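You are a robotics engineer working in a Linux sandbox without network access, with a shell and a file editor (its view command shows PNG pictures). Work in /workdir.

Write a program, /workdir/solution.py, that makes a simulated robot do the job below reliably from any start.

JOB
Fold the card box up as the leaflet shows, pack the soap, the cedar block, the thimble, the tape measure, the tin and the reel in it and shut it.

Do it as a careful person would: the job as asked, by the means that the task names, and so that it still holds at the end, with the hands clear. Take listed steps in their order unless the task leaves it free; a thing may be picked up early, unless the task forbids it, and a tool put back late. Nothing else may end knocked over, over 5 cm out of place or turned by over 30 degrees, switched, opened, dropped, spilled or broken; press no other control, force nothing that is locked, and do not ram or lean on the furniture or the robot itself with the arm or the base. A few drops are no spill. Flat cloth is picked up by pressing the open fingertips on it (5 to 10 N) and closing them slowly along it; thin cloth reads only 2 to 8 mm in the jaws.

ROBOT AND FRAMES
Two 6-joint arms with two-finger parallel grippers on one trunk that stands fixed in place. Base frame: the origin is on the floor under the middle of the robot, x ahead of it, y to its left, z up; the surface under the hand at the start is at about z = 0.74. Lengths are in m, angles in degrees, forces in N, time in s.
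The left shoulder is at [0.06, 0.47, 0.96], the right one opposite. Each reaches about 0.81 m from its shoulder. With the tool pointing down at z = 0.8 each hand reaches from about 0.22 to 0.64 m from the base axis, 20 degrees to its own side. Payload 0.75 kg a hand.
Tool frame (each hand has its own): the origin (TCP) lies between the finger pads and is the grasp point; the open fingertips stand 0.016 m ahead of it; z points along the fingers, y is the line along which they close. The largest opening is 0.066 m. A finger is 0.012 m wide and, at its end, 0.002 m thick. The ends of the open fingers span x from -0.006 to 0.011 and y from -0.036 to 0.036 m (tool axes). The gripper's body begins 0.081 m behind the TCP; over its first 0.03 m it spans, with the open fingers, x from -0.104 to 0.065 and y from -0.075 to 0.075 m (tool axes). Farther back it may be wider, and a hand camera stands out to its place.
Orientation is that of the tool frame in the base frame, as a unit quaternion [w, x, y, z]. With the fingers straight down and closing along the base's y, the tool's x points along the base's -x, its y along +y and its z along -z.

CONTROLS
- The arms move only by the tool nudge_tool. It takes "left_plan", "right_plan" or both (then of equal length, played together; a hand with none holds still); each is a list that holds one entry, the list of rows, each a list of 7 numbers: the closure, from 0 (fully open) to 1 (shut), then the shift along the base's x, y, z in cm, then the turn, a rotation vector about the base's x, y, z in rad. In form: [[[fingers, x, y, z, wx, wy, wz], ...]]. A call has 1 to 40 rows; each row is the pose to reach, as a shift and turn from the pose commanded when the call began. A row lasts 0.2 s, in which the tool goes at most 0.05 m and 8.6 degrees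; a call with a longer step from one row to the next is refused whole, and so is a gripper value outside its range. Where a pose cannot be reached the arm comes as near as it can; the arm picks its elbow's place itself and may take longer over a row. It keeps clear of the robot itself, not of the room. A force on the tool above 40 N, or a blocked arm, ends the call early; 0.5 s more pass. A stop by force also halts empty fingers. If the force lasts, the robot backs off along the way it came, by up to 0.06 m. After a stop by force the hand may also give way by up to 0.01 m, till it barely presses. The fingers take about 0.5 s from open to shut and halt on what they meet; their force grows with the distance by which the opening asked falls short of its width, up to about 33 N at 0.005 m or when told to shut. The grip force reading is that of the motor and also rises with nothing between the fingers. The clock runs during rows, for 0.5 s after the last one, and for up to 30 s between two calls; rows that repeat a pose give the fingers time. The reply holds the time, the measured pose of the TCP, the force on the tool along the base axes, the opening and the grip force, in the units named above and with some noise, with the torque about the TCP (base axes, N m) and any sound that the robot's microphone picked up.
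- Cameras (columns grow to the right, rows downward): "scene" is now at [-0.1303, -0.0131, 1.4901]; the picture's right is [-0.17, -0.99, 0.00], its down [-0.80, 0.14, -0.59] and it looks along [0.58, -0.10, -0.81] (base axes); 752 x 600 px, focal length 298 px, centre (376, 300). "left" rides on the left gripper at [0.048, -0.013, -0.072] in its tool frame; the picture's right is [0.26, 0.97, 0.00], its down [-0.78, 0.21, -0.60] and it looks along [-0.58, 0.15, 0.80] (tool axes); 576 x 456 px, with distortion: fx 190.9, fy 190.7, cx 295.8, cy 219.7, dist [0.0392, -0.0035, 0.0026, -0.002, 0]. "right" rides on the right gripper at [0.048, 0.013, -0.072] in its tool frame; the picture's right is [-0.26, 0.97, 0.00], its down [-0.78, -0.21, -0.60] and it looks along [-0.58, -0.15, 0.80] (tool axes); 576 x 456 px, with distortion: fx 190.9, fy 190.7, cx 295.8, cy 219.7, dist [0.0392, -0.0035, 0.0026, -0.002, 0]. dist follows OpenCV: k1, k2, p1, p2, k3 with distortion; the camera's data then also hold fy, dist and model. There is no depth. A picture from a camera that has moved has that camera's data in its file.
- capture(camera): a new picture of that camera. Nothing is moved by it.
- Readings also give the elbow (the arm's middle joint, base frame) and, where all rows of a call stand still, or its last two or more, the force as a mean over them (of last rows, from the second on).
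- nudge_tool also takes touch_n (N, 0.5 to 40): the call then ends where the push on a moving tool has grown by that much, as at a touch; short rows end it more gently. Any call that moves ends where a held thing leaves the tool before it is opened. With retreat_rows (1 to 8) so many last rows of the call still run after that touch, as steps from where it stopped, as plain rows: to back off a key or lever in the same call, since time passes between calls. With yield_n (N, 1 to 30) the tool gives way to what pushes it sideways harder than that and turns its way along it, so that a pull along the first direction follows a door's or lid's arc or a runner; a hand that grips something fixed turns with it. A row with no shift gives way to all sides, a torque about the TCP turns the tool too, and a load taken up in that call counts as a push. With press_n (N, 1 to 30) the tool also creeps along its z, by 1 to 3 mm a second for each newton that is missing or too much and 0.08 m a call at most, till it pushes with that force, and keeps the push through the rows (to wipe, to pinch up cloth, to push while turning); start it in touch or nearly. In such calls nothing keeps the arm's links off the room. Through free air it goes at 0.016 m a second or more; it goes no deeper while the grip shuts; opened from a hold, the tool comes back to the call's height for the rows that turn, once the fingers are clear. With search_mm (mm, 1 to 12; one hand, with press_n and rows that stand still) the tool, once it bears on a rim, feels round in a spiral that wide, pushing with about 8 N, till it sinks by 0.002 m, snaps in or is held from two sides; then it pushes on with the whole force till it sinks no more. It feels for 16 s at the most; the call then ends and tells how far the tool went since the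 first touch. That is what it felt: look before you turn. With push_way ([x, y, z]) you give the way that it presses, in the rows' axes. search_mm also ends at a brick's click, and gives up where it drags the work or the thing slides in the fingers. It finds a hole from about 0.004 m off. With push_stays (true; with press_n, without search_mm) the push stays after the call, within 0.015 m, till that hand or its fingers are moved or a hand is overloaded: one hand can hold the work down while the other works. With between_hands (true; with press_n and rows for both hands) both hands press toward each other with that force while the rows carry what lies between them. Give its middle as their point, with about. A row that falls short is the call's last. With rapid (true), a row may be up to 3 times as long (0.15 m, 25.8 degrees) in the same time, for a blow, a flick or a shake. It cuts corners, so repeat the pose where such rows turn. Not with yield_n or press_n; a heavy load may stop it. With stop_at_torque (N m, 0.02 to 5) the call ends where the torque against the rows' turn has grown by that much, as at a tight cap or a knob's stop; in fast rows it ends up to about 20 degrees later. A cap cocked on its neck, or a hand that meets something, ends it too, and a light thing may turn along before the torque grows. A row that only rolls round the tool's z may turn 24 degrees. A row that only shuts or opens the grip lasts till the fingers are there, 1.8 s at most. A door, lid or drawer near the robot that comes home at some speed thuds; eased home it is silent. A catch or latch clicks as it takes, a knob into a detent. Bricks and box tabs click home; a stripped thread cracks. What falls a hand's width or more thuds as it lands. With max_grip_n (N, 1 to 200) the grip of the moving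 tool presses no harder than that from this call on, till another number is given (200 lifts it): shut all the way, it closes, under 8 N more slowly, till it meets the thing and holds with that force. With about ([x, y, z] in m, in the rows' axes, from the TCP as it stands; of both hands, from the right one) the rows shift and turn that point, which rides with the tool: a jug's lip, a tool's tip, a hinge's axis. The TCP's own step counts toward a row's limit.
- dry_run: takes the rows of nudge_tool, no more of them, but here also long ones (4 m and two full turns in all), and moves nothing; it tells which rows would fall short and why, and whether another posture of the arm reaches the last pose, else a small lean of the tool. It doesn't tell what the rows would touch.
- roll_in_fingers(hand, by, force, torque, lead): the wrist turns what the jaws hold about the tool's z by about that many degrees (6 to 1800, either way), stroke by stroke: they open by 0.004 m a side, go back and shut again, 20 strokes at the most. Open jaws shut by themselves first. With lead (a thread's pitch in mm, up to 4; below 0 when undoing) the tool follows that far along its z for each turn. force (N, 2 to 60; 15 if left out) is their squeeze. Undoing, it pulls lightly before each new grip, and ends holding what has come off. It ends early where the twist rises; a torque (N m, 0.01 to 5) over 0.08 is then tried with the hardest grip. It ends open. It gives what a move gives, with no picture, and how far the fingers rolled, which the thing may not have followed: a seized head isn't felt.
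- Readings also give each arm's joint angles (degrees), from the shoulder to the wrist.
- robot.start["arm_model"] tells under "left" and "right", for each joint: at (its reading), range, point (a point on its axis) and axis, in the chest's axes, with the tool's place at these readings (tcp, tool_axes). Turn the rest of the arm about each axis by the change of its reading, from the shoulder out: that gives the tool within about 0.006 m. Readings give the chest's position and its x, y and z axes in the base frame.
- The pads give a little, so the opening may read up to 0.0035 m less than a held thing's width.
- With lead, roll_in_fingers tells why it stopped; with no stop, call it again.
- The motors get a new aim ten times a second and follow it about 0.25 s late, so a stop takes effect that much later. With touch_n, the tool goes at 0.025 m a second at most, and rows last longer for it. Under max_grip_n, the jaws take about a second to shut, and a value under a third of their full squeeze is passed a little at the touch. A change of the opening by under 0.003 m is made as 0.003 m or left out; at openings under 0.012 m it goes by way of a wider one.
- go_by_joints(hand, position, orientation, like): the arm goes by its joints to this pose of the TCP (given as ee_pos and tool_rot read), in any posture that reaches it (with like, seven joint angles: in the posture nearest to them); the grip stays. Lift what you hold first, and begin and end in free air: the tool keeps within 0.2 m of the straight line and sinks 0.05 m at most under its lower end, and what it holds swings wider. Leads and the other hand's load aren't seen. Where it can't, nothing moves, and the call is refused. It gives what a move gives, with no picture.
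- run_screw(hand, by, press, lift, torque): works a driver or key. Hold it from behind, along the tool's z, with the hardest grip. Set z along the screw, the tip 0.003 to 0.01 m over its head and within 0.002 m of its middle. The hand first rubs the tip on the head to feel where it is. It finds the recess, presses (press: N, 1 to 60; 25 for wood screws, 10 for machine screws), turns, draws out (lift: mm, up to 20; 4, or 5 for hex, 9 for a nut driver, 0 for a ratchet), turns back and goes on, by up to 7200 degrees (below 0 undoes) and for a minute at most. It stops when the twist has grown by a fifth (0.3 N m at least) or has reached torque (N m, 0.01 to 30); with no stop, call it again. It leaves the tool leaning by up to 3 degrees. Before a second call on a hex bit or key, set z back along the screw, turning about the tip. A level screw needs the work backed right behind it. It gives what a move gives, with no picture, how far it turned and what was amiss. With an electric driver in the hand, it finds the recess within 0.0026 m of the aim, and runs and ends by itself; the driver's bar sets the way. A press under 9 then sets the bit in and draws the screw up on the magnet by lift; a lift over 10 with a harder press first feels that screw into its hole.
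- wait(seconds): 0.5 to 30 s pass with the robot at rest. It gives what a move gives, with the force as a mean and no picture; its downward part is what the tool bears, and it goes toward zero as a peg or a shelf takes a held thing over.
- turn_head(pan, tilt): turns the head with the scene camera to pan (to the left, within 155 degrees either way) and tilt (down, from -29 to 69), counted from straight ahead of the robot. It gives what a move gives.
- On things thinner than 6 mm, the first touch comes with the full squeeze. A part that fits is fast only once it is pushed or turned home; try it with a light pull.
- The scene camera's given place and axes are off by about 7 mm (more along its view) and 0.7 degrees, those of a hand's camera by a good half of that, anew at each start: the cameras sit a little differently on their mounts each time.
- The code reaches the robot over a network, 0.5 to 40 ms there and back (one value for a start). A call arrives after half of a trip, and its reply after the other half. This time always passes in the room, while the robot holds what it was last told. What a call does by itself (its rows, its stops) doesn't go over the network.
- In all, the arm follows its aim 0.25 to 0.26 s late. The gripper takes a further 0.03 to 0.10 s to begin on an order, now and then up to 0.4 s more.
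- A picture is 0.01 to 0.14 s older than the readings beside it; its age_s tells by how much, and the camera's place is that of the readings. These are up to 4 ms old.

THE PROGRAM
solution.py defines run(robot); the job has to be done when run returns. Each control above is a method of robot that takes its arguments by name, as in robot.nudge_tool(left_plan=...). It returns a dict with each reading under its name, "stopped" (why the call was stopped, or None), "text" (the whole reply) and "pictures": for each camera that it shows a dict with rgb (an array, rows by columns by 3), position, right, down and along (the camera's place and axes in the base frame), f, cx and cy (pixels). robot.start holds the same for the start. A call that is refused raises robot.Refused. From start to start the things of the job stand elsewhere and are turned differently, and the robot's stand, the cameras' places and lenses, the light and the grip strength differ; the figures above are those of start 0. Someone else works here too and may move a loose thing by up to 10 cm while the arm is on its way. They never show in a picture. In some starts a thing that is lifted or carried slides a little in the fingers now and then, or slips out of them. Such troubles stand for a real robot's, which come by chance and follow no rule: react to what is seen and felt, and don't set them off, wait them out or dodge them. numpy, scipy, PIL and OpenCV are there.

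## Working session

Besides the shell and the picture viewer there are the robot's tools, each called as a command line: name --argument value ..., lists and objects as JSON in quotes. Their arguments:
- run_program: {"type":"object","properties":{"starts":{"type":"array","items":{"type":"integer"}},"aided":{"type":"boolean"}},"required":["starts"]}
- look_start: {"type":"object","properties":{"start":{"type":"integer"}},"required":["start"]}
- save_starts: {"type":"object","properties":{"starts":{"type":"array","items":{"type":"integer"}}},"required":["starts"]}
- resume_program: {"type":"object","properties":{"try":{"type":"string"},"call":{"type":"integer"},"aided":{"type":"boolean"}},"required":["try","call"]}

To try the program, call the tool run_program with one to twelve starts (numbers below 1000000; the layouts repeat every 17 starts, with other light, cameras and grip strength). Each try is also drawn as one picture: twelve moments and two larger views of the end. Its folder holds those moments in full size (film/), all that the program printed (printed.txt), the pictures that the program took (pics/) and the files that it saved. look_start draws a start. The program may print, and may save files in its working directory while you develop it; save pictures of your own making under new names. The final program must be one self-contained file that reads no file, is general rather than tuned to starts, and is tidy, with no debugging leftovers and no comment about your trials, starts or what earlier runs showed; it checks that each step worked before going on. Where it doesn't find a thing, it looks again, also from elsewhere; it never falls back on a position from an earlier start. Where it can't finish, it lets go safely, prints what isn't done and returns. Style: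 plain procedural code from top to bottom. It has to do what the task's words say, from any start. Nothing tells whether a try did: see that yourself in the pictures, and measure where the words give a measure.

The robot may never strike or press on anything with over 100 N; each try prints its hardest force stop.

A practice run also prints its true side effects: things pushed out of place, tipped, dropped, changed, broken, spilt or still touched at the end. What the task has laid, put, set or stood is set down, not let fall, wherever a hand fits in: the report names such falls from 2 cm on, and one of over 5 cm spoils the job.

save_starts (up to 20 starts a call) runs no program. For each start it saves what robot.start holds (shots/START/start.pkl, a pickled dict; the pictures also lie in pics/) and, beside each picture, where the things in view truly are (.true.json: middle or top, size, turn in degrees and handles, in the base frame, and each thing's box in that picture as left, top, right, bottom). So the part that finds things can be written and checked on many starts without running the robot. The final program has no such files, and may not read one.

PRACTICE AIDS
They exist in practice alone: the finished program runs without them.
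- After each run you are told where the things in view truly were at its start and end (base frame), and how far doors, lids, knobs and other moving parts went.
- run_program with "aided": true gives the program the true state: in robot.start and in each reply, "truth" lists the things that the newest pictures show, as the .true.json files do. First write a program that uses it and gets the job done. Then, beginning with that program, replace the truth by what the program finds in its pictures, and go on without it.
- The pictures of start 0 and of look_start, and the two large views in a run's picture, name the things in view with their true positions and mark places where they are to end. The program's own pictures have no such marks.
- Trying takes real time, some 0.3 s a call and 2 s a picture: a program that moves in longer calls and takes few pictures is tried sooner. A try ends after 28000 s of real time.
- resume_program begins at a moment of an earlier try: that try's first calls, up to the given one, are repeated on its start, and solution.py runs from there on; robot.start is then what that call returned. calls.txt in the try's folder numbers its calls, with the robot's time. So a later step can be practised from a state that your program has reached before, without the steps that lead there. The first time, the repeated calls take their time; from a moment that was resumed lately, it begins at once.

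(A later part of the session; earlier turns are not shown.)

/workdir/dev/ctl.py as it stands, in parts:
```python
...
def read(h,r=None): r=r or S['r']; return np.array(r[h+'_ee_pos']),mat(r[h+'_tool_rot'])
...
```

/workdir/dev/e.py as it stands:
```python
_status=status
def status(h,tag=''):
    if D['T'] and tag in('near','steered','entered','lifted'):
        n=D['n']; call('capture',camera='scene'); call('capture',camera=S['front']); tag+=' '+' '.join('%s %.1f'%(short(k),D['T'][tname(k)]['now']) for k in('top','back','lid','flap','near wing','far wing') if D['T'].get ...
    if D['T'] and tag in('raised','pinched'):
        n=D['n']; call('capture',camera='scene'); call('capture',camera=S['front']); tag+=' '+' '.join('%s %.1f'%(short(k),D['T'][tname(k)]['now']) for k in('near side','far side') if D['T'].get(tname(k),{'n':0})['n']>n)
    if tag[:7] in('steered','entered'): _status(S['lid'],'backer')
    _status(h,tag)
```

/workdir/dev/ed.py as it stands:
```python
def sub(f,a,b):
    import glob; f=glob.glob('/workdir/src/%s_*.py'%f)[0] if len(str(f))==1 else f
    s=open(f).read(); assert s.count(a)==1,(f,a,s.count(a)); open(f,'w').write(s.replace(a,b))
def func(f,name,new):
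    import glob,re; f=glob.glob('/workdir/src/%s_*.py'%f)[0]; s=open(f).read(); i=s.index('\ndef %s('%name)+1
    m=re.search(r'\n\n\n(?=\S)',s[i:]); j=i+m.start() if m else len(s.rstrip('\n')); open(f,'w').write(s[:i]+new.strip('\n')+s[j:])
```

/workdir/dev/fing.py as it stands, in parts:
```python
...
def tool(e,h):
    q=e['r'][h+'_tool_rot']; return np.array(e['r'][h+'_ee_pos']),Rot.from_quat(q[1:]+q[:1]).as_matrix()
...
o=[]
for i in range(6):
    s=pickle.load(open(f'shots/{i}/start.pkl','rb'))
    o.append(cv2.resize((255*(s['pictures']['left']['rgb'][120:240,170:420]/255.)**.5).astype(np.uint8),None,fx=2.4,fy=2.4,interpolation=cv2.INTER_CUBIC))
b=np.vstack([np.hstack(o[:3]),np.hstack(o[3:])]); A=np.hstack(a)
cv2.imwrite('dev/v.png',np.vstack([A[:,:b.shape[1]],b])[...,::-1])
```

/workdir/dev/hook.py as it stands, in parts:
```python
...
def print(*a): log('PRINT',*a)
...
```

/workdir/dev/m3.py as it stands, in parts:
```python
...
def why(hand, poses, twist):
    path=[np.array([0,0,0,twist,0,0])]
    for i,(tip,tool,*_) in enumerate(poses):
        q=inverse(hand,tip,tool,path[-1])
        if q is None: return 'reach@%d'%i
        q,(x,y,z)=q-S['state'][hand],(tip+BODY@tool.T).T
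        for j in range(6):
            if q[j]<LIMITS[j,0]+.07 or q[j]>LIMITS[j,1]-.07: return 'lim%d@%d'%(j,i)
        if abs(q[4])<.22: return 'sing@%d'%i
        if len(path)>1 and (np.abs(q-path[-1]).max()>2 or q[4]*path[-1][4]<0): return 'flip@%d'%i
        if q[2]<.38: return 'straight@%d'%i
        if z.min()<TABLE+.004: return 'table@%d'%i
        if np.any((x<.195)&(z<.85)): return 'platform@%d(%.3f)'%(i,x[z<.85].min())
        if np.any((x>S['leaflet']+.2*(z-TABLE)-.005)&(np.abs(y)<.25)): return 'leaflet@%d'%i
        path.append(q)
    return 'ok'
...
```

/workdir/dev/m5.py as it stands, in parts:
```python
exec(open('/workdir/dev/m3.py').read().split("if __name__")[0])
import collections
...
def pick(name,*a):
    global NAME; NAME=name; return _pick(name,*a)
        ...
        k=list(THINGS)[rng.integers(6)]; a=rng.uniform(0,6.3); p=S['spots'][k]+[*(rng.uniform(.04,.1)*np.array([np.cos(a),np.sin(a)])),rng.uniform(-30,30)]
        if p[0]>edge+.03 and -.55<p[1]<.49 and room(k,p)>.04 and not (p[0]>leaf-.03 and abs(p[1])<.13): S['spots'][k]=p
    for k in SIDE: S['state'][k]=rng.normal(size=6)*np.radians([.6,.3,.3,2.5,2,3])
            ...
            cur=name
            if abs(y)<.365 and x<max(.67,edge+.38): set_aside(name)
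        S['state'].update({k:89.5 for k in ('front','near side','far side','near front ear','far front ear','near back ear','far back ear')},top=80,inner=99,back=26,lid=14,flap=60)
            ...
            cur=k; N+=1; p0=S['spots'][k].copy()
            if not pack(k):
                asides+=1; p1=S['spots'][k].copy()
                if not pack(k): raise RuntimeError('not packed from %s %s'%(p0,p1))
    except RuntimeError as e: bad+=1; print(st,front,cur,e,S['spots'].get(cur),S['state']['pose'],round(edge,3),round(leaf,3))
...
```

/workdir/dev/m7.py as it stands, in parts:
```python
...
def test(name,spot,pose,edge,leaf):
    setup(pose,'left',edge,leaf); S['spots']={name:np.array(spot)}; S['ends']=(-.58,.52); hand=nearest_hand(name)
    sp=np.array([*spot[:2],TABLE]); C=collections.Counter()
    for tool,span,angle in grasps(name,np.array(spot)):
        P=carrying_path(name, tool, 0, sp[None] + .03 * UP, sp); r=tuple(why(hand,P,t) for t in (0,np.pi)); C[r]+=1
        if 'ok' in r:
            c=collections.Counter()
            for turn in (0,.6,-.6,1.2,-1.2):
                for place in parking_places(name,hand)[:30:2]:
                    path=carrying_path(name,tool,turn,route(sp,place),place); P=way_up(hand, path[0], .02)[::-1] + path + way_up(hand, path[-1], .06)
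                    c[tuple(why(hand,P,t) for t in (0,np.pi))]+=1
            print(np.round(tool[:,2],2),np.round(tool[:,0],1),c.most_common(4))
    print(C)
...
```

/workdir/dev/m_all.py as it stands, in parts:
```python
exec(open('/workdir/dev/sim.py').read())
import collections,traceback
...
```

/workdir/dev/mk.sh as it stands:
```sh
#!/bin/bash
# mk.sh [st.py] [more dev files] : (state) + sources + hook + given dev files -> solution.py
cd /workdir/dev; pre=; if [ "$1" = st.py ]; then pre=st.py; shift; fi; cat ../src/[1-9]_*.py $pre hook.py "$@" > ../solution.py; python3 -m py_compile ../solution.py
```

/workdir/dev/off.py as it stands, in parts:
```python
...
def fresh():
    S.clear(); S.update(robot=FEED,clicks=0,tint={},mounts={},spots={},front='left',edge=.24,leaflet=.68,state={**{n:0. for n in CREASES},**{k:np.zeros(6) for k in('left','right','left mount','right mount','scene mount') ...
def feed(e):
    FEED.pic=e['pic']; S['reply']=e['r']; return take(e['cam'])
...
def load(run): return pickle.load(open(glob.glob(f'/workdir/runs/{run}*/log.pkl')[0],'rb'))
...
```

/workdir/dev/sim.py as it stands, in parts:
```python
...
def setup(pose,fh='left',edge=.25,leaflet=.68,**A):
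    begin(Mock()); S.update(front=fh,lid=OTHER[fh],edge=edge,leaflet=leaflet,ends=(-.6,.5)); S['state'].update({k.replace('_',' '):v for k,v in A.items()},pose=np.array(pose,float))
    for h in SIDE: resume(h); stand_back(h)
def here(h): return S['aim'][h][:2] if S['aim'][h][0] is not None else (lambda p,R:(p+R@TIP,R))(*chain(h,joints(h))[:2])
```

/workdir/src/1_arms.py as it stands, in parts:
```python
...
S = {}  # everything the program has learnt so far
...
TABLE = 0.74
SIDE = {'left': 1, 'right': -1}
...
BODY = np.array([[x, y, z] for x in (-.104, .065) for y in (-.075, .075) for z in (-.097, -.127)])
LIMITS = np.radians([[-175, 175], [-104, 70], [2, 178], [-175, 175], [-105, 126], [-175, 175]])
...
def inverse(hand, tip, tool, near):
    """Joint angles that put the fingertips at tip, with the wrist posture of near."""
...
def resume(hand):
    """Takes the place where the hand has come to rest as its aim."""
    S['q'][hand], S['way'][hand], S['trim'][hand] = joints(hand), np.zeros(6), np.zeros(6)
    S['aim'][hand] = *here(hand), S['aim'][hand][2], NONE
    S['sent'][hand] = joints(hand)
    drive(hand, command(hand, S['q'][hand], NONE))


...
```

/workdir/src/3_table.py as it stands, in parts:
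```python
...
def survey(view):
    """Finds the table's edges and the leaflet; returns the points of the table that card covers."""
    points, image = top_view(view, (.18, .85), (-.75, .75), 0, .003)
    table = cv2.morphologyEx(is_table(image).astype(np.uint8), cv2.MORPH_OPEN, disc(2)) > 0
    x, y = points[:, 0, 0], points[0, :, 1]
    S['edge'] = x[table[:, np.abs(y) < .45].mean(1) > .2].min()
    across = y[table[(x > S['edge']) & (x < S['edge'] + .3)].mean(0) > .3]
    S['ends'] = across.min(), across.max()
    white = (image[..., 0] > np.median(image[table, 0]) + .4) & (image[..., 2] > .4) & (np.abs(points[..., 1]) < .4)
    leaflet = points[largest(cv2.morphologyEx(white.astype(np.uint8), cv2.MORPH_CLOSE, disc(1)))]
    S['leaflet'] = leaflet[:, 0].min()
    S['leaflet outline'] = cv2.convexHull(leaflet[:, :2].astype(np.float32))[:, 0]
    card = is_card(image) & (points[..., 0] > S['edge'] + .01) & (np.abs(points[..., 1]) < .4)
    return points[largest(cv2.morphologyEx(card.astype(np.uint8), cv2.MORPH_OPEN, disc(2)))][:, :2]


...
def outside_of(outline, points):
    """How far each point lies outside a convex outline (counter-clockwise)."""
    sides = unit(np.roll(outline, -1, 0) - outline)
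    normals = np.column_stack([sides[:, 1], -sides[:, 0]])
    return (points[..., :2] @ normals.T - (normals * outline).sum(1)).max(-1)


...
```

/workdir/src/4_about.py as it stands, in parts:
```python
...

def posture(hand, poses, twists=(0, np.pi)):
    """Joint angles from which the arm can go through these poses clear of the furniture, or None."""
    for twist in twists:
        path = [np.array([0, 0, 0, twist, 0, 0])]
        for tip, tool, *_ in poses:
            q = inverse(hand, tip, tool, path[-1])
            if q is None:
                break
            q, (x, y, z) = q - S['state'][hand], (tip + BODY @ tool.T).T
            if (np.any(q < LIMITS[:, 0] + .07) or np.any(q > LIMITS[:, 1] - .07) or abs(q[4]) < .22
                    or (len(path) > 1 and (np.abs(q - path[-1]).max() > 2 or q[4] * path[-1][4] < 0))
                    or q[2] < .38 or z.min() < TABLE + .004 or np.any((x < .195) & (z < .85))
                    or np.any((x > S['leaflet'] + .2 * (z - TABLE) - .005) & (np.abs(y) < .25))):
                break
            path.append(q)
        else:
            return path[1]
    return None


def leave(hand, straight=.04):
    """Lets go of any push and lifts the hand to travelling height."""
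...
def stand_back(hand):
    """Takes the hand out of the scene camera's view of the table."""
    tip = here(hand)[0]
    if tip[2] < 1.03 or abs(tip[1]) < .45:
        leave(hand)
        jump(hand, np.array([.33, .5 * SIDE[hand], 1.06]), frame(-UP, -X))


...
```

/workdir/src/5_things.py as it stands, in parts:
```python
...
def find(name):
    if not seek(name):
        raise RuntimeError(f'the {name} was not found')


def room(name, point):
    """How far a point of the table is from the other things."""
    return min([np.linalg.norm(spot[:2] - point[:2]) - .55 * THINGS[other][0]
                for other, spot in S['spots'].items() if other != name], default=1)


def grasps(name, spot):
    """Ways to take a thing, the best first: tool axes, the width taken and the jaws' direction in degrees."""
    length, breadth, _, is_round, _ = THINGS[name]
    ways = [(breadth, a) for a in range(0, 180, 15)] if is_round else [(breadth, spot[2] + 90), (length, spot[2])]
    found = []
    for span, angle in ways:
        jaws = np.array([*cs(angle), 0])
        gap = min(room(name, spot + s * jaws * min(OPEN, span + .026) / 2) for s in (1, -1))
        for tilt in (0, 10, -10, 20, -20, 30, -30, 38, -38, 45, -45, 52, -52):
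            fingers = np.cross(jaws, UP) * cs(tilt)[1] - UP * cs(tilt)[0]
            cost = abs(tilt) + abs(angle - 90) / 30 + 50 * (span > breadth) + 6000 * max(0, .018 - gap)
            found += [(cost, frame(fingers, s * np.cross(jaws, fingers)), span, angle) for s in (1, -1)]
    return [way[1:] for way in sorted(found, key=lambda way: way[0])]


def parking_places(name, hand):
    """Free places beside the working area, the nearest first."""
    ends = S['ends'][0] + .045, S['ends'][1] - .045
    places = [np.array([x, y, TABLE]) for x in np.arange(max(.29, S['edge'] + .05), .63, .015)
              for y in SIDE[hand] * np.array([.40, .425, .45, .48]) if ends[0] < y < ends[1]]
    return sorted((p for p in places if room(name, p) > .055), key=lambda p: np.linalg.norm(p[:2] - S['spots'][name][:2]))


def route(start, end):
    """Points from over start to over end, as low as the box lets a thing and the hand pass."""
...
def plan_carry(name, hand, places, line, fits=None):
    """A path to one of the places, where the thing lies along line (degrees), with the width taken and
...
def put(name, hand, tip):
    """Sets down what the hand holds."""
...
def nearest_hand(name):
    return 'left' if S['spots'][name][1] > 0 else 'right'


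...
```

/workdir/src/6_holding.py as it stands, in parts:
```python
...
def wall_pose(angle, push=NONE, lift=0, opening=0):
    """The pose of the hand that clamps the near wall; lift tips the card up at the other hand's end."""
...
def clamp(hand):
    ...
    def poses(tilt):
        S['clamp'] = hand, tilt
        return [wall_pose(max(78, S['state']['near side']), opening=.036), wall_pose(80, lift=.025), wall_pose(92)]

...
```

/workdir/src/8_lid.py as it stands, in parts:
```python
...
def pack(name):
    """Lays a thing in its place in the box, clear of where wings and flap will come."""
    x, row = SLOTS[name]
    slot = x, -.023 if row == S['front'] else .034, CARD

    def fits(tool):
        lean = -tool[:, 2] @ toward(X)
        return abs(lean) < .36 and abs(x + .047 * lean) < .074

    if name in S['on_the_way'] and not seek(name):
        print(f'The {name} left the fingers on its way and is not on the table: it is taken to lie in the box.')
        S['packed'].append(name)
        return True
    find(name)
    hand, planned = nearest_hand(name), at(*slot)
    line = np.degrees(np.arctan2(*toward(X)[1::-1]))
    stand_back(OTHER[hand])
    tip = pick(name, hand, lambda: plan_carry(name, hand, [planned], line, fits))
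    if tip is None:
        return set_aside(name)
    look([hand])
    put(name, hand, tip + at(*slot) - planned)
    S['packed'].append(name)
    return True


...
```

```bash
cd /workdir && python3 - <<'EOF'
exec(open('dev/ed.py').read())
sub(3,"    S['leaflet'] = leaflet[:, 0].min()\n","")
func(4,'posture','''
def posture(hand, poses, twists=(0, np.pi)):
    """Joint angles from which the arm can go through these poses clear of the furniture, or None."""
    margin = np.array([.07, .035, .07, .07, .07, .07])
    for twist in twists:
        path = [np.array([0, 0, 0, twist, 0, 0])]
        for tip, tool, *_ in poses:
            q = inverse(hand, tip, tool, path[-1])
            if q is None:
                break
            q, (x, y, z) = q - S['state'][hand], (tip + BODY @ tool.T).T
            if (np.any(q < LIMITS[:, 0] + margin) or np.any(q > LIMITS[:, 1] - margin) or abs(q[4]) < .22
                    or (len(path) > 1 and (np.abs(q - path[-1]).max() > 2 or q[4] * path[-1][4] < 0))
                    or q[2] < .38 or z.min() < TABLE + .004 or np.any((x < .195) & (z < .85))
                    or outside_of(S['leaflet outline'], np.column_stack([x - .2 * (z - TABLE), y])).min() < .005):
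                break
            path.append(q)
        else:
            return path[1]
    return None
''')
sub(6,"wall_pose(80, lift=.025), wall_pose(92)]","wall_pose(76, lift=.028), wall_pose(92)]")
sub(5,"for tilt in (0, 10, -10, 20, -20, 30, -30, 38, -38, 45, -45, 52, -52):","for tilt in (0, 7, -7, 14, -14, 20, -20, 30, -30, 38, -38, 45, -45, 52, -52):")
func(5,'parking_places','''
def parking_places(name, hand):
    """Other free places beside the working area, the nearest first."""
    ends = S['ends'][0] + .045, S['ends'][1] - .045
    places = [np.array([x, y, TABLE]) for x in np.arange(max(.29, S['edge'] + .05), .63, .015)
              for y in SIDE[hand] * np.array([.40, .425, .45, .48]) if ends[0] < y < ends[1]]
    distances = [np.linalg.norm(place[:2] - S['spots'][name][:2]) for place in places]
    return [places[i] for i in np.argsort(distances) if distances[i] > .03 and room(name, places[i]) > .055]
''')
func(5,'set_aside','''
def set_aside(name, line=0):
    find(name)
    hand = nearest_hand(name)
    tip = pick(name, hand, lambda: plan_carry(name, hand, parking_places(name, hand)[:30:2], line))
    if tip is None:
        raise RuntimeError(f'the {name} is out of reach')
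    put(name, hand, tip)
    jaws = S['aim'][hand][1][:, 1]
    S['spots'][name] = np.array([*tip[:2], np.degrees(np.arctan2(jaws[0], -jaws[1]))])
''')
sub(8,"        return set_aside(name)\n","        return set_aside(name, S['spots'][name][2] + 50)\n")
EOF
python3 - <<'EOF'
exec(open('/workdir/dev/off.py').read())
O={}
for st in range(17):
    fresh(); s=pickle.load(open(f'/workdir/shots/{st}/start.pkl','rb')); v=feed(dict(pic=s['pictures']['scene'],r=s,cam='scene'))
    try: survey(v)
    except Exception as e: print(st,e)
    o=O[st]=S['leaflet outline']; print(st,o[:,0].min().round(2),o[:,1].min().round(2),o[:,1].max().round(2),len(o),end=' | ')
pickle.dump(O,open('/workdir/dev/leaf.pkl','wb'))
EOF
python3 - <<'EOF'
exec(open('/workdir/dev/ed.py').read())
sub('/workdir/dev/sim.py',"    for h in SIDE: resume(h); stand_back(h)","    o=pickle.load(open('/workdir/dev/leaf.pkl','rb'))[globals().get('st',0)]; S['leaflet outline']=o+[leaflet-o[:,0].min(),0]\n    for h in SIDE: resume(h); stand_back(h)")
sub('/workdir/dev/m3.py',"np.any((x>S['leaflet']+.2*(z-TABLE)-.005)&(np.abs(y)<.25))","outside_of(S['leaflet outline'], np.column_stack([x - .2 * (z - TABLE), y])).min() < .005")
sub('/workdir/dev/m5.py',"""            if not pack(k):
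                asides+=1; p1=S['spots'][k].copy()
                if not pack(k): raise RuntimeError('not packed from %s %s'%(p0,p1))""","""            for i in range(6):
                if pack(k): break
                asides+=1
                if i>0: print(st,k,'aside',i)
            else: raise RuntimeError('not packed from %s'%p0)""")
sub('/workdir/dev/m5.py',"not (p[0]>leaf-.03 and abs(p[1])<.13)","outside_of(S['leaflet outline'],p)>.03")
sub('/workdir/dev/m_all.py',"""            if not pack(k):
                m+=1
                if not pack(k): raise RuntimeError('not packed')""","""            for i in range(6):
                if pack(k): break
                m+=1
            else: raise RuntimeError('not packed')""")
EOF
cd /workdir; (python3 dev/m5.py 2 10 > /tmp/a.txt & python3 dev/m5.py 3 10 d > /tmp/b.txt; wait); cat /tmp/a.txt /tmp/b.txt | cut -c1-220
```

```text
0 0.64 -0.23 0.24 19 | 1 0.67 -0.27 0.08 10 | 2 0.68 -0.19 0.22 14 | 3 0.65 -0.08 0.19 12 | 4 0.68 -0.16 0.17 14 | 5 0.63 -0.25 0.02 16 | 6 0.67 -0.17 0.06 11 | 7 0.68 -0.17 0.21 15 | 8 0.71 -0.11 0.08 12 | 9 0.73 -0.28 0.14 12 | 10 0.66 -0.22 0.07 15 | 11 0.72 -0.2 0.26 16 | 12 0.72 -0.15 0.18 10 | 13 0.7 -0.12 0.28 14 | 14 0.61 -0.34 0.13 16 | 15 0.61 -0.18 0.15 15 | 16 0.63 -0.17 0.12 12 | bad 0 asides 16 of 1020
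bad 0 asides 16 of 1020
```

```bash
cd /workdir; (for s in 6 7 8; do python3 dev/m_all.py $s | grep -E '^[0-9]' | grep -v ' ok ' | cut -c1-260; done > /tmp/a.txt & for s in 9 10 11; do python3 dev/m_all.py $s | grep -E '^[0-9]' | grep -v ' ok ' | cut -c1-260; done > /tmp/b.txt; wait); cat /tmp/a.txt /tmp/b.txt
```

```text
(no output)
```

```bash
cd /workdir; dev/mk.sh e.py
```

```text
(no output)
```

run_program --starts '[1,13]' --aided true

```text
start 1: the program ran to its end; ended at 1293 s after 786 calls; force stops 1, the hardest at 40 N; side effects: none; picture: runs/090_start1/film.png
truly, at the start (base frame, m): card box middle [0.418, -0.011, 0.741], turned -164.0 degrees; soap middle [0.49, 0.216, 0.75], turned 140.0 degrees; card box inside top [0.418, -0.013, 0.743], turned -164.0 degrees; cedar block middle [0.421, -0.495, 0.749], turned 135.0 degrees; thimble middle [0.299, -0.313, 0.751], turned -119.0 degrees; tape measure middle [0.541, -0.481, 0.748], turned 35.0 degrees; tin middle [0.646, 0.115, 0.749], turned 18.0 degrees; reel middle [0.335, 0.228, 0.752], turned 76.0 degrees; card box wall top middle [0.381, 0.117, 0.741], turned to -0.0 degrees (shut 90.0, open 0.0); card box front wall middle [0.389, 0.091, 0.741], turned to -0.0 degrees (shut 90.0, open 0.0); card box inner wall middle [0.374, 0.143, 0.741], turned to 0.0 degrees (shut 90.0, open 0.0); card box right front ear middle [0.272, 0.059, 0.741], turned to -0.0 degrees (shut 90.0, open 0.0); card box right side middle [0.302, -0.044, 0.741], turned to 0.0 degrees (shut 90.0, open 0.0); card box right lid wing middle [0.368, -0.243, 0.741], turned to 0.0 degrees (shut 90.0, open 0.0); card box left front ear middle [0.504, 0.125, 0.741], turned to -0.0 degrees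 (shut 90.0, open 0.0); card box right back ear middle [0.33, -0.145, 0.741], turned to 0.0 degrees (shut 90.0, open 0.0)
truly, at the end (base frame, m): card box middle [0.426, 0.02, 0.741], turned -172.0 degrees
truly, parts that move: card box wall top turns from 90 (shut) to 0 (open) degrees: -0 at the start, -0 to 97.1 on the way, 90.2 at the end; card box front wall turns from 90 (shut) to 0 (open) degrees: -0 at the start, -0 to 90.7 on the way, 89.4 at the end; card box inner wall turns from 90 (shut) to 0 (open) degrees: 0 at the start, -0.6 to 119.1 on the way, 89 at the end; card box right front ear turns from 90 (shut) to 0 (open) degrees: -0 at the start, -0 to 146.4 on the way, 89.6 at the end; card box right side turns from 90 (shut) to 0 (open) degrees: 0 at the start, 0 to 134 on the way, 91.6 at the end; card box right lid wing turns from 90 (shut) to 0 (open) degrees: 0 at the start, 0 to 162.4 on the way, 89.8 at the end; card box left front ear turns from 90 (shut) to 0 (open) degrees: -0 at the start, -3.2 to 145.6 on the way, 89.6 at the end; card box right back ear turns from 90 (shut) to 0 (open) degrees: 0 at the start, 0 to 143.6 on the way, 92.8 at the end

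start 13: the program ran to its end; ended at 904 s after 573 calls; force stops 0; side effects: none; picture: runs/090_start13/film.png
truly, at the start (base frame, m): card box middle [0.447, 0.075, 0.741], turned 166.0 degrees; soap middle [0.505, 0.413, 0.75], turned 101.0 degrees; card box inside top [0.446, 0.073, 0.743], turned 166.0 degrees; cedar block middle [0.357, -0.328, 0.749], turned -131.0 degrees; thimble middle [0.526, -0.262, 0.751], turned -92.0 degrees; tape measure middle [0.698, -0.305, 0.748], turned 48.0 degrees; tin middle [0.289, 0.393, 0.749], turned 140.0 degrees; reel middle [0.643, 0.093, 0.752], turned 53.0 degrees; card box lid middle [0.397, -0.125, 0.741], turned to 0.0 degrees (shut 90.0, open 0.0); card box lid flap middle [0.374, -0.219, 0.741], turned to 0.0 degrees (shut 90.0, open 0.0); card box right lid wing middle [0.289, -0.102, 0.741], turned to 0.0 degrees (shut 90.0, open 0.0); card box right front ear middle [0.356, 0.208, 0.741], turned to -0.0 degrees (shut 90.0, open 0.0); card box left lid wing middle [0.503, -0.155, 0.741], turned to 0.0 degrees (shut 90.0, open 0.0); card box back wall middle [0.421, -0.028, 0.741], turned to -0.0 degrees (shut 90.0, open 0.0); card box wall top middle [0.479, 0.204, 0.741], turned to -0.0 degrees (shut 90.0, open 0.0); card box front wall middle [0.472, 0.177, 0.741], turned to -0.0 degrees (shut 90.0, open 0.0)
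truly, at the end (base frame, m): card box middle [0.425, -0.004, 0.742], turned 176.0 degrees; soap middle [0.505, 0.413, 0.75], turned 101.0 degrees; card box inside top [0.425, -0.006, 0.743], turned 176.0 degrees; cedar block middle [0.356, -0.398, 0.749], turned 180.0 degrees; thimble middle [0.521, -0.4, 0.751], turned -92.0 degrees; tape measure middle [0.698, -0.305, 0.748], turned 48.0 degrees; tin middle [0.289, 0.393, 0.749], turned 140.0 degrees; reel middle [0.606, 0.411, 0.752], turned 52.0 degrees; card box lid flap middle [0.403, -0.306, 0.742], turned to 0.0 degrees (shut 90.0, open 0.0); drum head middle [0.368, -0.755, 0.749], turned -90.0 degrees; drum shell middle [0.565, -0.72, 0.802], turned -90.0 degrees; card box right lid wing middle [0.3, -0.205, 0.742], turned to 0.5 degrees (shut 90.0, open 0.0); card box lid middle [0.41, -0.21, 0.741], turned to 0.0 degrees (shut 90.0, open 0.0)
truly, parts that move: card box lid turns from 90 (shut) to 0 (open) degrees: 0 at the start, 0 to 0 on the way, 0 at the end; card box lid flap turns from 90 (shut) to 0 (open) degrees: 0 at the start, 0 to 0 on the way, 0 at the end; card box right lid wing turns from 90 (shut) to 0 (open) degrees: 0 at the start, 0 to 0.5 on the way, 0.5 at the end; card box right front ear turns from 90 (shut) to 0 (open) degrees: -0 at the start, -0 to 144.3 on the way, 85.8 at the end; card box left lid wing turns from 90 (shut) to 0 (open) degrees: 0 at the start, 0 to 0 on the way, 0 at the end; card box back wall turns from 90 (shut) to 0 (open) degrees: -0 at the start, -0.2 to 1.1 on the way, -0 at the end; card box wall top turns from 90 (shut) to 0 (open) degrees: -0 at the start, -0 to 97.3 on the way, 28.1 at the end; card box front wall turns from 90 (shut) to 0 (open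) degrees: -0 at the start, -0 to 90.6 on the way, 52.1 at the end
```

```bash
cd /workdir; grep -vE "locate|chose|   ! *$" runs/090_start1/log.txt | cut -c1-150 | grep -vE " look [lr]+ [01]\.[0-9]+ [-0-9. ]+ err -?[0-9]+ -?[0-9]+ -?[0-9.]+ \| $"
```

```text
28 31s MARK calibrate
39 54s    put soap l tip [-175.7 -378.4    4.8] err [ 1.6 -2.  -1.2] F [ 1. -1.  1.] w 0.0353 f 9.3
51 72s    put reel l tip [ -30.2 -417.1    4.7] err [ 2.5 -1.  -1.3] F [-1. -0.  1.] w 0.0266 f 8.1
64 94s    put tin l tip [-310.5 -337.9    9.8] err [-1.1  2.2  1.3] F [ 4. -1.  3.] w 0.0409 f 9.3
77 113s    put thimble r tip [225.5 345.    4.9] err [ 2.9  1.6 -1.1] F [ 1. -0.  4.] w 0.0171 f 9.0
82 119s MARK clear_table
126 176s    closed l tip [120.2 -66.8   2.4] err [3.5 0.3 0. ] F [ 2.  1. 22.] w 0.0458 f 8.8
129 182s    pinched nS 9.7 l tip [120.1 -66.6   6.5] err [ 0.3 -0.6  0. ] F [ 5. -4. 21.] w 0.0451 f 10.2
130 183s    closed r tip [116.2  67.8   1.9] err [-1.9  1.8 -1.3] F [-4. -4. 16.] w 0.0549 f 8.8
135 191s    raised nS 42.0 r tip [111.5  68.2  14.6] err [ 0.9  2.2 -0.4] F [ 6.  3. 22.] w 0.0514 f 9.0
155 221s look lr 0.97 0.457 0.036 0.3 err -3 2 -0.7 | nS 126(132)
156 222s    lag 4 l tip [ 55.5 -40.2  30.9] err [ 2.8 -0.2  0.6] F [ 8. -5.  4.] w 0.0304 f 1.6
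158 237s    peak l tip [ 53.6 -39.4  30.4] err [0.9 0.6 0.1] F [ 8. -3.  4.] w 0.0304 f 1.4
164 243s look l 0.90 0.458 0.035 0.1 err -4 1 0.1 | nS 80(80)
164 243s MARK fold_side near
216 302s    closed l tip [-115.1  -67.4    2.3] err [ 2.4 -1.8 -0.1] F [ 0.  0. 21.] w 0.0602 f 8.7
219 309s    pinched fS 12.4 l tip [-114.3  -67.8    7.6] err [ 0.3 -1.8  0.2] F [-5.  4. 13.] w 0.0595 f 9.7
220 310s    closed r tip [-114.3   67.8    2.3] err [ 1.7  1.8 -0.9] F [ 0.  0. 21.] w 0.0592 f 9.8
225 317s    raised fS 40.1 r tip [-109.1   71.9   13.9] err [-0.5  5.9 -2. ] F [-4. -2. 13.] w 0.0441 f 9.9
245 348s look lr 0.97 0.345 0.040 -2.3 err -3 2 -0.3 | fS 126(134)
246 348s    lag 3 l tip [-55.2 -40.9  31.9] err [-2.5 -0.9 -0.2] F [-6.  3. -0.] w 0.0304 f 2.6
248 364s    peak l tip [-53.  -42.4  32.1] err [-0.4 -2.4  0. ] F [-4.  1.  1.] w 0.0301 f 2.1
254 370s look l 0.97 0.344 0.039 -1.7 err -3 0 -0.7 | fS 80(81)
254 370s MARK fold_side far
293 428s look r 0.96 0.408 0.024 -0.8 err -3 4 0.2 | nS 72(72) nBE 88(85)
293 428s MARK fold_ear near back ear
307 458s look r 0.94 0.408 0.024 -0.7 err -3 4 -0.7 | fS 74(73) fBE 87?
307 458s MARK fold_ear far back ear
331 499s look l 0.98 0.408 0.020 -0.7 err -4 0 -0.7 | nS 72(72) nFE 88(87)
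331 499s MARK fold_ear near front ear
345 529s look l 0.97 0.409 0.020 -0.6 err -3 -1 -0.6 | fS 76(73) fFE 86(87)
345 529s MARK fold_ear far front ear
364 559s    front gripped l tip [   2.4 -133.5    9.7] err [2.4 6.5 2.7] F [-2.  3.  3.] w 0.0024 f 20.4
373 583s look l 0.93 0.411 0.017 -1.1 err -4 -1 -0.1 | front 52(51) top 0(6) inner 9(5)
373 583s MARK fold_front
378 588s look l 0.94 0.411 0.018 -1.1 err -4 0 -0.1 | top 0(6)
383 604s    tilt -13 l tip [  0.5 -72.8  28. ] err [-0.  -2.1  1.3] F [-1.  0.  1.] w 0.0133 f 24.8
384 606s    tilt 3 l tip [  0.3 -71.4  29.9] err [-0.2  1.3  1.9] F [ 4. -3.  2.] w 0.0192 f 1.7
385 606s    tilt 3 l tip [  0.4 -71.3  29.9] err [0.1 0.1 2.9] F [ 4. -5.  3.] w 0.0196 f 2.1
387 610s    tilt -13 l tip [ -0.3 -73.4  32.1] err [-0.4 -2.   2. ] F [-2.  2.  2.] w 0.0109 f 33.3
388 613s    ! heard: click, click
388 613s    tilt 7 l tip [ -0.1 -75.6  30. ] err [ 0.2 -2.2 -2. ] F [ 3. -5. 13.] w 0.0095 f 33.0
394 619s look l 0.90 0.414 0.016 -2.5 err -5 1 -0.5 | front 90(90) inner 110(100)
394 619s MARK roll_wall
425 678s look r 0.94 0.410 0.092 0.3 err -2 4 -0.7 | back 44(44) lid 13(12)
425 678s MARK raise_lid
433 688s    panel taken r tip [120.3 180.4 134.5] err [-0.4 -0.7  0.7] F [1. 1. 1.] w 0.0018 f 33.0
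444 718s look r 0.96 0.406 0.098 -0.1 err -4 4 -0.1 | back 43(43) lid 9? flap -12(-13) nW 87?
444 718s MARK bend_wing near wing
452 734s    ! stopped in row 16 (right hand): the held thing left the tool; the commanded pose is now the measured one
454 747s    squeezed r tip [ 67.5 180.8 127. ] err [-2.3 -2.3  4.5] F [ 2. -1. -2.] w 0.0077 f 4.3
460 756s look r 0.95 0.409 0.106 0.7 err -3 3 -0.3 | back 41(41) lid 10(10) nW 92?
460 756s MARK squeeze_wing near wing
467 764s look l 0.86 0.423 0.016 -19.0 err -0 3 -0.0 tilt 1 | 
476 773s    panel taken r tip [-120.7  190.7  126.3] err [ 0.  -1.2  0.8] F [2. 3. 1.] w 0.0018 f 32.4
487 803s look r 0.95 0.421 0.022 -18.6 err -4 4 -0.6 | back 39? lid 15(10) flap -14(-13) fW 83?
487 803s MARK bend_wing far wing
495 818s    ! stopped in row 16 (right hand): the held thing left the tool; the commanded pose is now the measured one
497 831s    squeezed r tip [-71.1 181.5 124.5] err [-1.3 -0.1  1.7] F [-2.  2.  2.] w 0.0066 f 4.0
503 841s look r 0.95 0.417 0.023 -20.0 err -4 4 0.0 | back 41(44) lid 16? fW 100?
503 841s MARK squeeze_wing far wing
510 850s look l 0.89 0.427 0.012 -11.7 err 1 4 0.3 tilt 1 | 
517 854s look l 0.88 0.426 0.011 -12.3 err 1 4 0.7 tilt 1 | 
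530 866s    panel taken r tip [ 19.1 212.  172.4] err [-0.9  0.7  1.3] F [-0. -2. -0.] w 0.0018 f 32.7
543 902s look l 0.97 0.431 0.003 -12.8 err -1 1 -0.8 | back 16? lid 18(11) flap 61?
543 902s MARK bend_flap
547 907s look l 0.94 0.430 0.002 -12.5 err -2 0 -0.5 | back 16(22)
552 913s look l 0.91 0.401 -0.001 0.0 err -2 0 0.0 | back 16(22)
558 921s MARK place_box
571 943s look l 0.99 0.400 -0.001 -0.5 err -3 1 -0.5 | back 16(21)
575 948s    put soap l tip [-50.4 -23.2   9.2] err [ 1.1 -0.2 -0.4] F [-1. -0.  3.] w 0.0353 f 8.9
577 952s MARK pack soap
587 968s look l 0.96 0.400 -0.001 -0.1 err -3 1 -0.1 | back 16(21)
591 973s    put reel l tip [ 11.2 -23.6   5.7] err [ 2.2 -0.6 -3.3] F [-1.  1.  4.] w 0.029 f 7.8
593 976s MARK pack reel
604 994s look l 0.87 0.400 -0.001 -0.2 err -3 1 -0.2 | back 16(21) lid 18(11)
610 1001s    put tin l tip [ 58.  -23.7   9.5] err [-1.  -0.7  0.5] F [0. 1. 0.] w 0.0406 f 8.8
612 1004s MARK pack tin
622 1023s look r 0.97 0.399 0.002 0.0 err -4 4 0.0 | back 16(21)
628 1030s    put cedar block r tip [-50.3  36.3   8.6] err [ 0.7  2.3 -0.4] F [ 1. -0.  0.] w 0.0294 f 8.9
630 1033s MARK pack cedar block
640 1051s look r 0.94 0.399 0.001 0.0 err -4 3 0.0 | back 16(21) lid 18(11)
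646 1058s    put tape measure r tip [13.4 34.2  6.9] err [ 0.4  0.2 -0.1] F [-1. -0.  0.] w 0.0451 f 8.6
648 1061s MARK pack tape measure
658 1078s look r 0.91 0.399 0.000 0.1 err -4 2 0.1 | back 16(21)
661 1083s    put thimble r tip [64.6 35.4  7.3] err [-0.4  1.4 -1.7] F [ 0. -0.  1.] w 0.0171 f 8.4
663 1086s MARK pack thimble
679 1114s    lowered l tip [  1.5 -74.8  45.7] err [-0.5  2.9 -0.3] F [ 1. -1.  1.] w 0.0126 f 10.8
680 1116s    ! stopped in row 4 (left hand): the held thing left the tool; the commanded pose is now the measured one
685 1118s look lr 0.97 0.398 0.000 -0.5 err -4 1 -0.5 | lid 63(61) flap 58(61)
686 1122s    over l tip [  1.  -67.6 138.7] err [ 1.  -0.2  0.4] F [ 2. -1. -1.] w 0.0406 f 0.1
689 1125s    near top 79.5 back 90.5 lid 64.4 flap 65.0 nW 92.7 box 0.4020 -0.0010 l tip [  0.4 -60.2 106.5] err [0.4 1.4 2.3] F [ 0. -0.  2.] w 0.040
692 1128s    backer r tip [ 0.6 52.7 60.4] err [ 3.4 -8.7  4.1] F [-0.  4. -2.] w 0.0661 f 0.1
692 1128s    steered top 79.5 back 90.5 lid 68.3 flap 114.3 nW 92.7 box 0.4020 0.0000 l tip [  0.2 -42.7  85.9] err [0.2 5.  5.4] F [ 2. -6.  2.] w 0.
695 1131s    backer r tip [ 4.1 49.5 60.5] err [  6.9 -11.9   4.2] F [-1.  2.  0.] w 0.0661 f 0.0
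695 1131s    entered top 79.5 back 90.2 lid 77.8 flap 131.9 nW 92.7 box 0.3990 0.0040 l tip [  4.1 -48.1  67.1] err [4.1 4.8 1.7] F [ 2. -5.  3.] w 0.
696 1132s    alone l tip [  2.3 -67.9  67.2] err [2.3 3.2 2.9] F [ 2. -1.  2.] w 0.0522 f 1.3
698 1150s    held l tip [  0.3 -64.8  62.1] err [ 0.3  9.2 22.7] F [ 8. -5. 30.] w 0.0511 f 0.0
700 1154s    down l tip [  0.2 -64.6  62.1] err [ 0.2  9.4 22.7] F [ 8. -7. 30.] w 0.0511 f 0.0
703 1156s    lifted top 82.6 back 87.8 lid 82.5 flap 93.1 nW 92.7 box 0.4020 0.0180 l tip [  1.1 -79.3  62.5] err [ 1.1 -0.4 -2. ] F [-2.  3. -1.] w 0
709 1165s look l 0.99 0.399 0.018 -1.3 err -3 -1 -0.3 | back 54? lid 39(47) flap 93(71)
716 1176s look l 0.99 0.397 0.018 -1.3 err -5 -1 -0.3 | lid 39(47) flap 93(71)
722 1183s look r 0.99 0.399 0.016 -1.3 err -4 -0 -0.3 | flap 93(71)
725 1190s    ! stopped in row 13 (right hand): the force on the tool passed its limit at 40 N (the readings are from after the stop); the command
726 1191s PRINT shut lid: stopped in row 13 (right hand): the force on the tool passed its limit at 40 N (the readings are from after the stop); the c
738 1208s look l 0.99 0.410 0.023 2.8 err -3 1 -0.2 | top 80(86) inner 99(93) back 52? lid 49(49) flap 93(71) nW 92(86)
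744 1217s look l 0.99 0.410 0.021 3.0 err -3 -1 0.0 | top 80(86) inner 99(93) flap 93(71) nW 92(86)
750 1224s look r 0.99 0.410 0.023 3.0 err -3 2 0.0 | top 80(86) inner 99(93) flap 93(71)
754 1233s    lowered l tip [ -5.5 -80.9  46.6] err [-5.5 -3.4  0.6] F [  5. -10.   5.] w 0.0115 f 7.4
755 1234s    ! stopped in row 3 (left hand): the held thing left the tool; the commanded pose is now the measured one
760 1237s look lr 0.90 0.423 0.021 8.9 err -4 -9 -1.1 | top 80(90) inner 99(89) back 89(75) lid 43(58) flap 72?
762 1244s    over l tip [  0.2 -35.2 181.5] err [ 0.2 -0.4 -0.3] F [ 2. -2. -0.] w 0.0403 f 0.0
765 1250s    near top 90.2 back 78.7 lid 60.9 flap 93.1 nW 89.2 fW 101.9 box 0.4270 0.0300 l tip [ -1.  -39.6 128.8] err [-1.  18.2 29.2] F [ 3.  1. 1
768 1252s    backer r tip [13.3 32.4 96.8] err [ -5.6 -24.4  40.4] F [-1. -0.  0.] w 0.0661 f 0.0
768 1252s    steered top 90.2 back 84.7 lid 72.1 flap 104.2 nW 89.8 box 0.4250 0.0130 l tip [  2.8 -35.2  89.5] err [ 2.8 12.5  9. ] F [-0. -1.  1.] w
771 1255s    backer r tip [13.5 32.3 96.8] err [ -5.4 -24.5  40.4] F [-1. -1.  0.] w 0.0661 f 0.1
771 1255s    entered top 90.2 back 86.4 lid 82.5 flap 91.6 nW 89.8 box 0.4240 0.0060 l tip [  6.6 -44.7  69.1] err [6.6 8.1 3.6] F [ 3. -2.  4.] w 0.0
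772 1256s    alone l tip [  2.5 -64.5  68.3] err [2.5 6.5 4. ] F [ 2. -0.  3.] w 0.0528 f 1.9
774 1274s    held l tip [  0.4 -72.3  40.3] err [0.4 1.7 0.8] F [0. 3. 3.] w 0.0528 f 1.4
776 1277s    down l tip [  0.5 -72.6  40. ] err [0.5 1.4 0.5] F [-0.  1.  4.] w 0.0528 f 0.6
779 1280s    lifted top 90.2 back 86.9 lid 86.7 flap 90.8 nW 89.8 box 0.4260 0.0200 l tip [  0.3 -79.9  62.3] err [ 0.3 -0.9 -2.1] F [-1.  1. -1.] w 0
785 1289s look l 0.98 0.422 0.021 7.6 err -4 1 -0.4 | top 80(90) inner 99(89) back 84(87) lid 89(87) flap 126(91)
785 1289s MARK shut_lid
785 1289s PRINT The box is folded, packed and shut.
```

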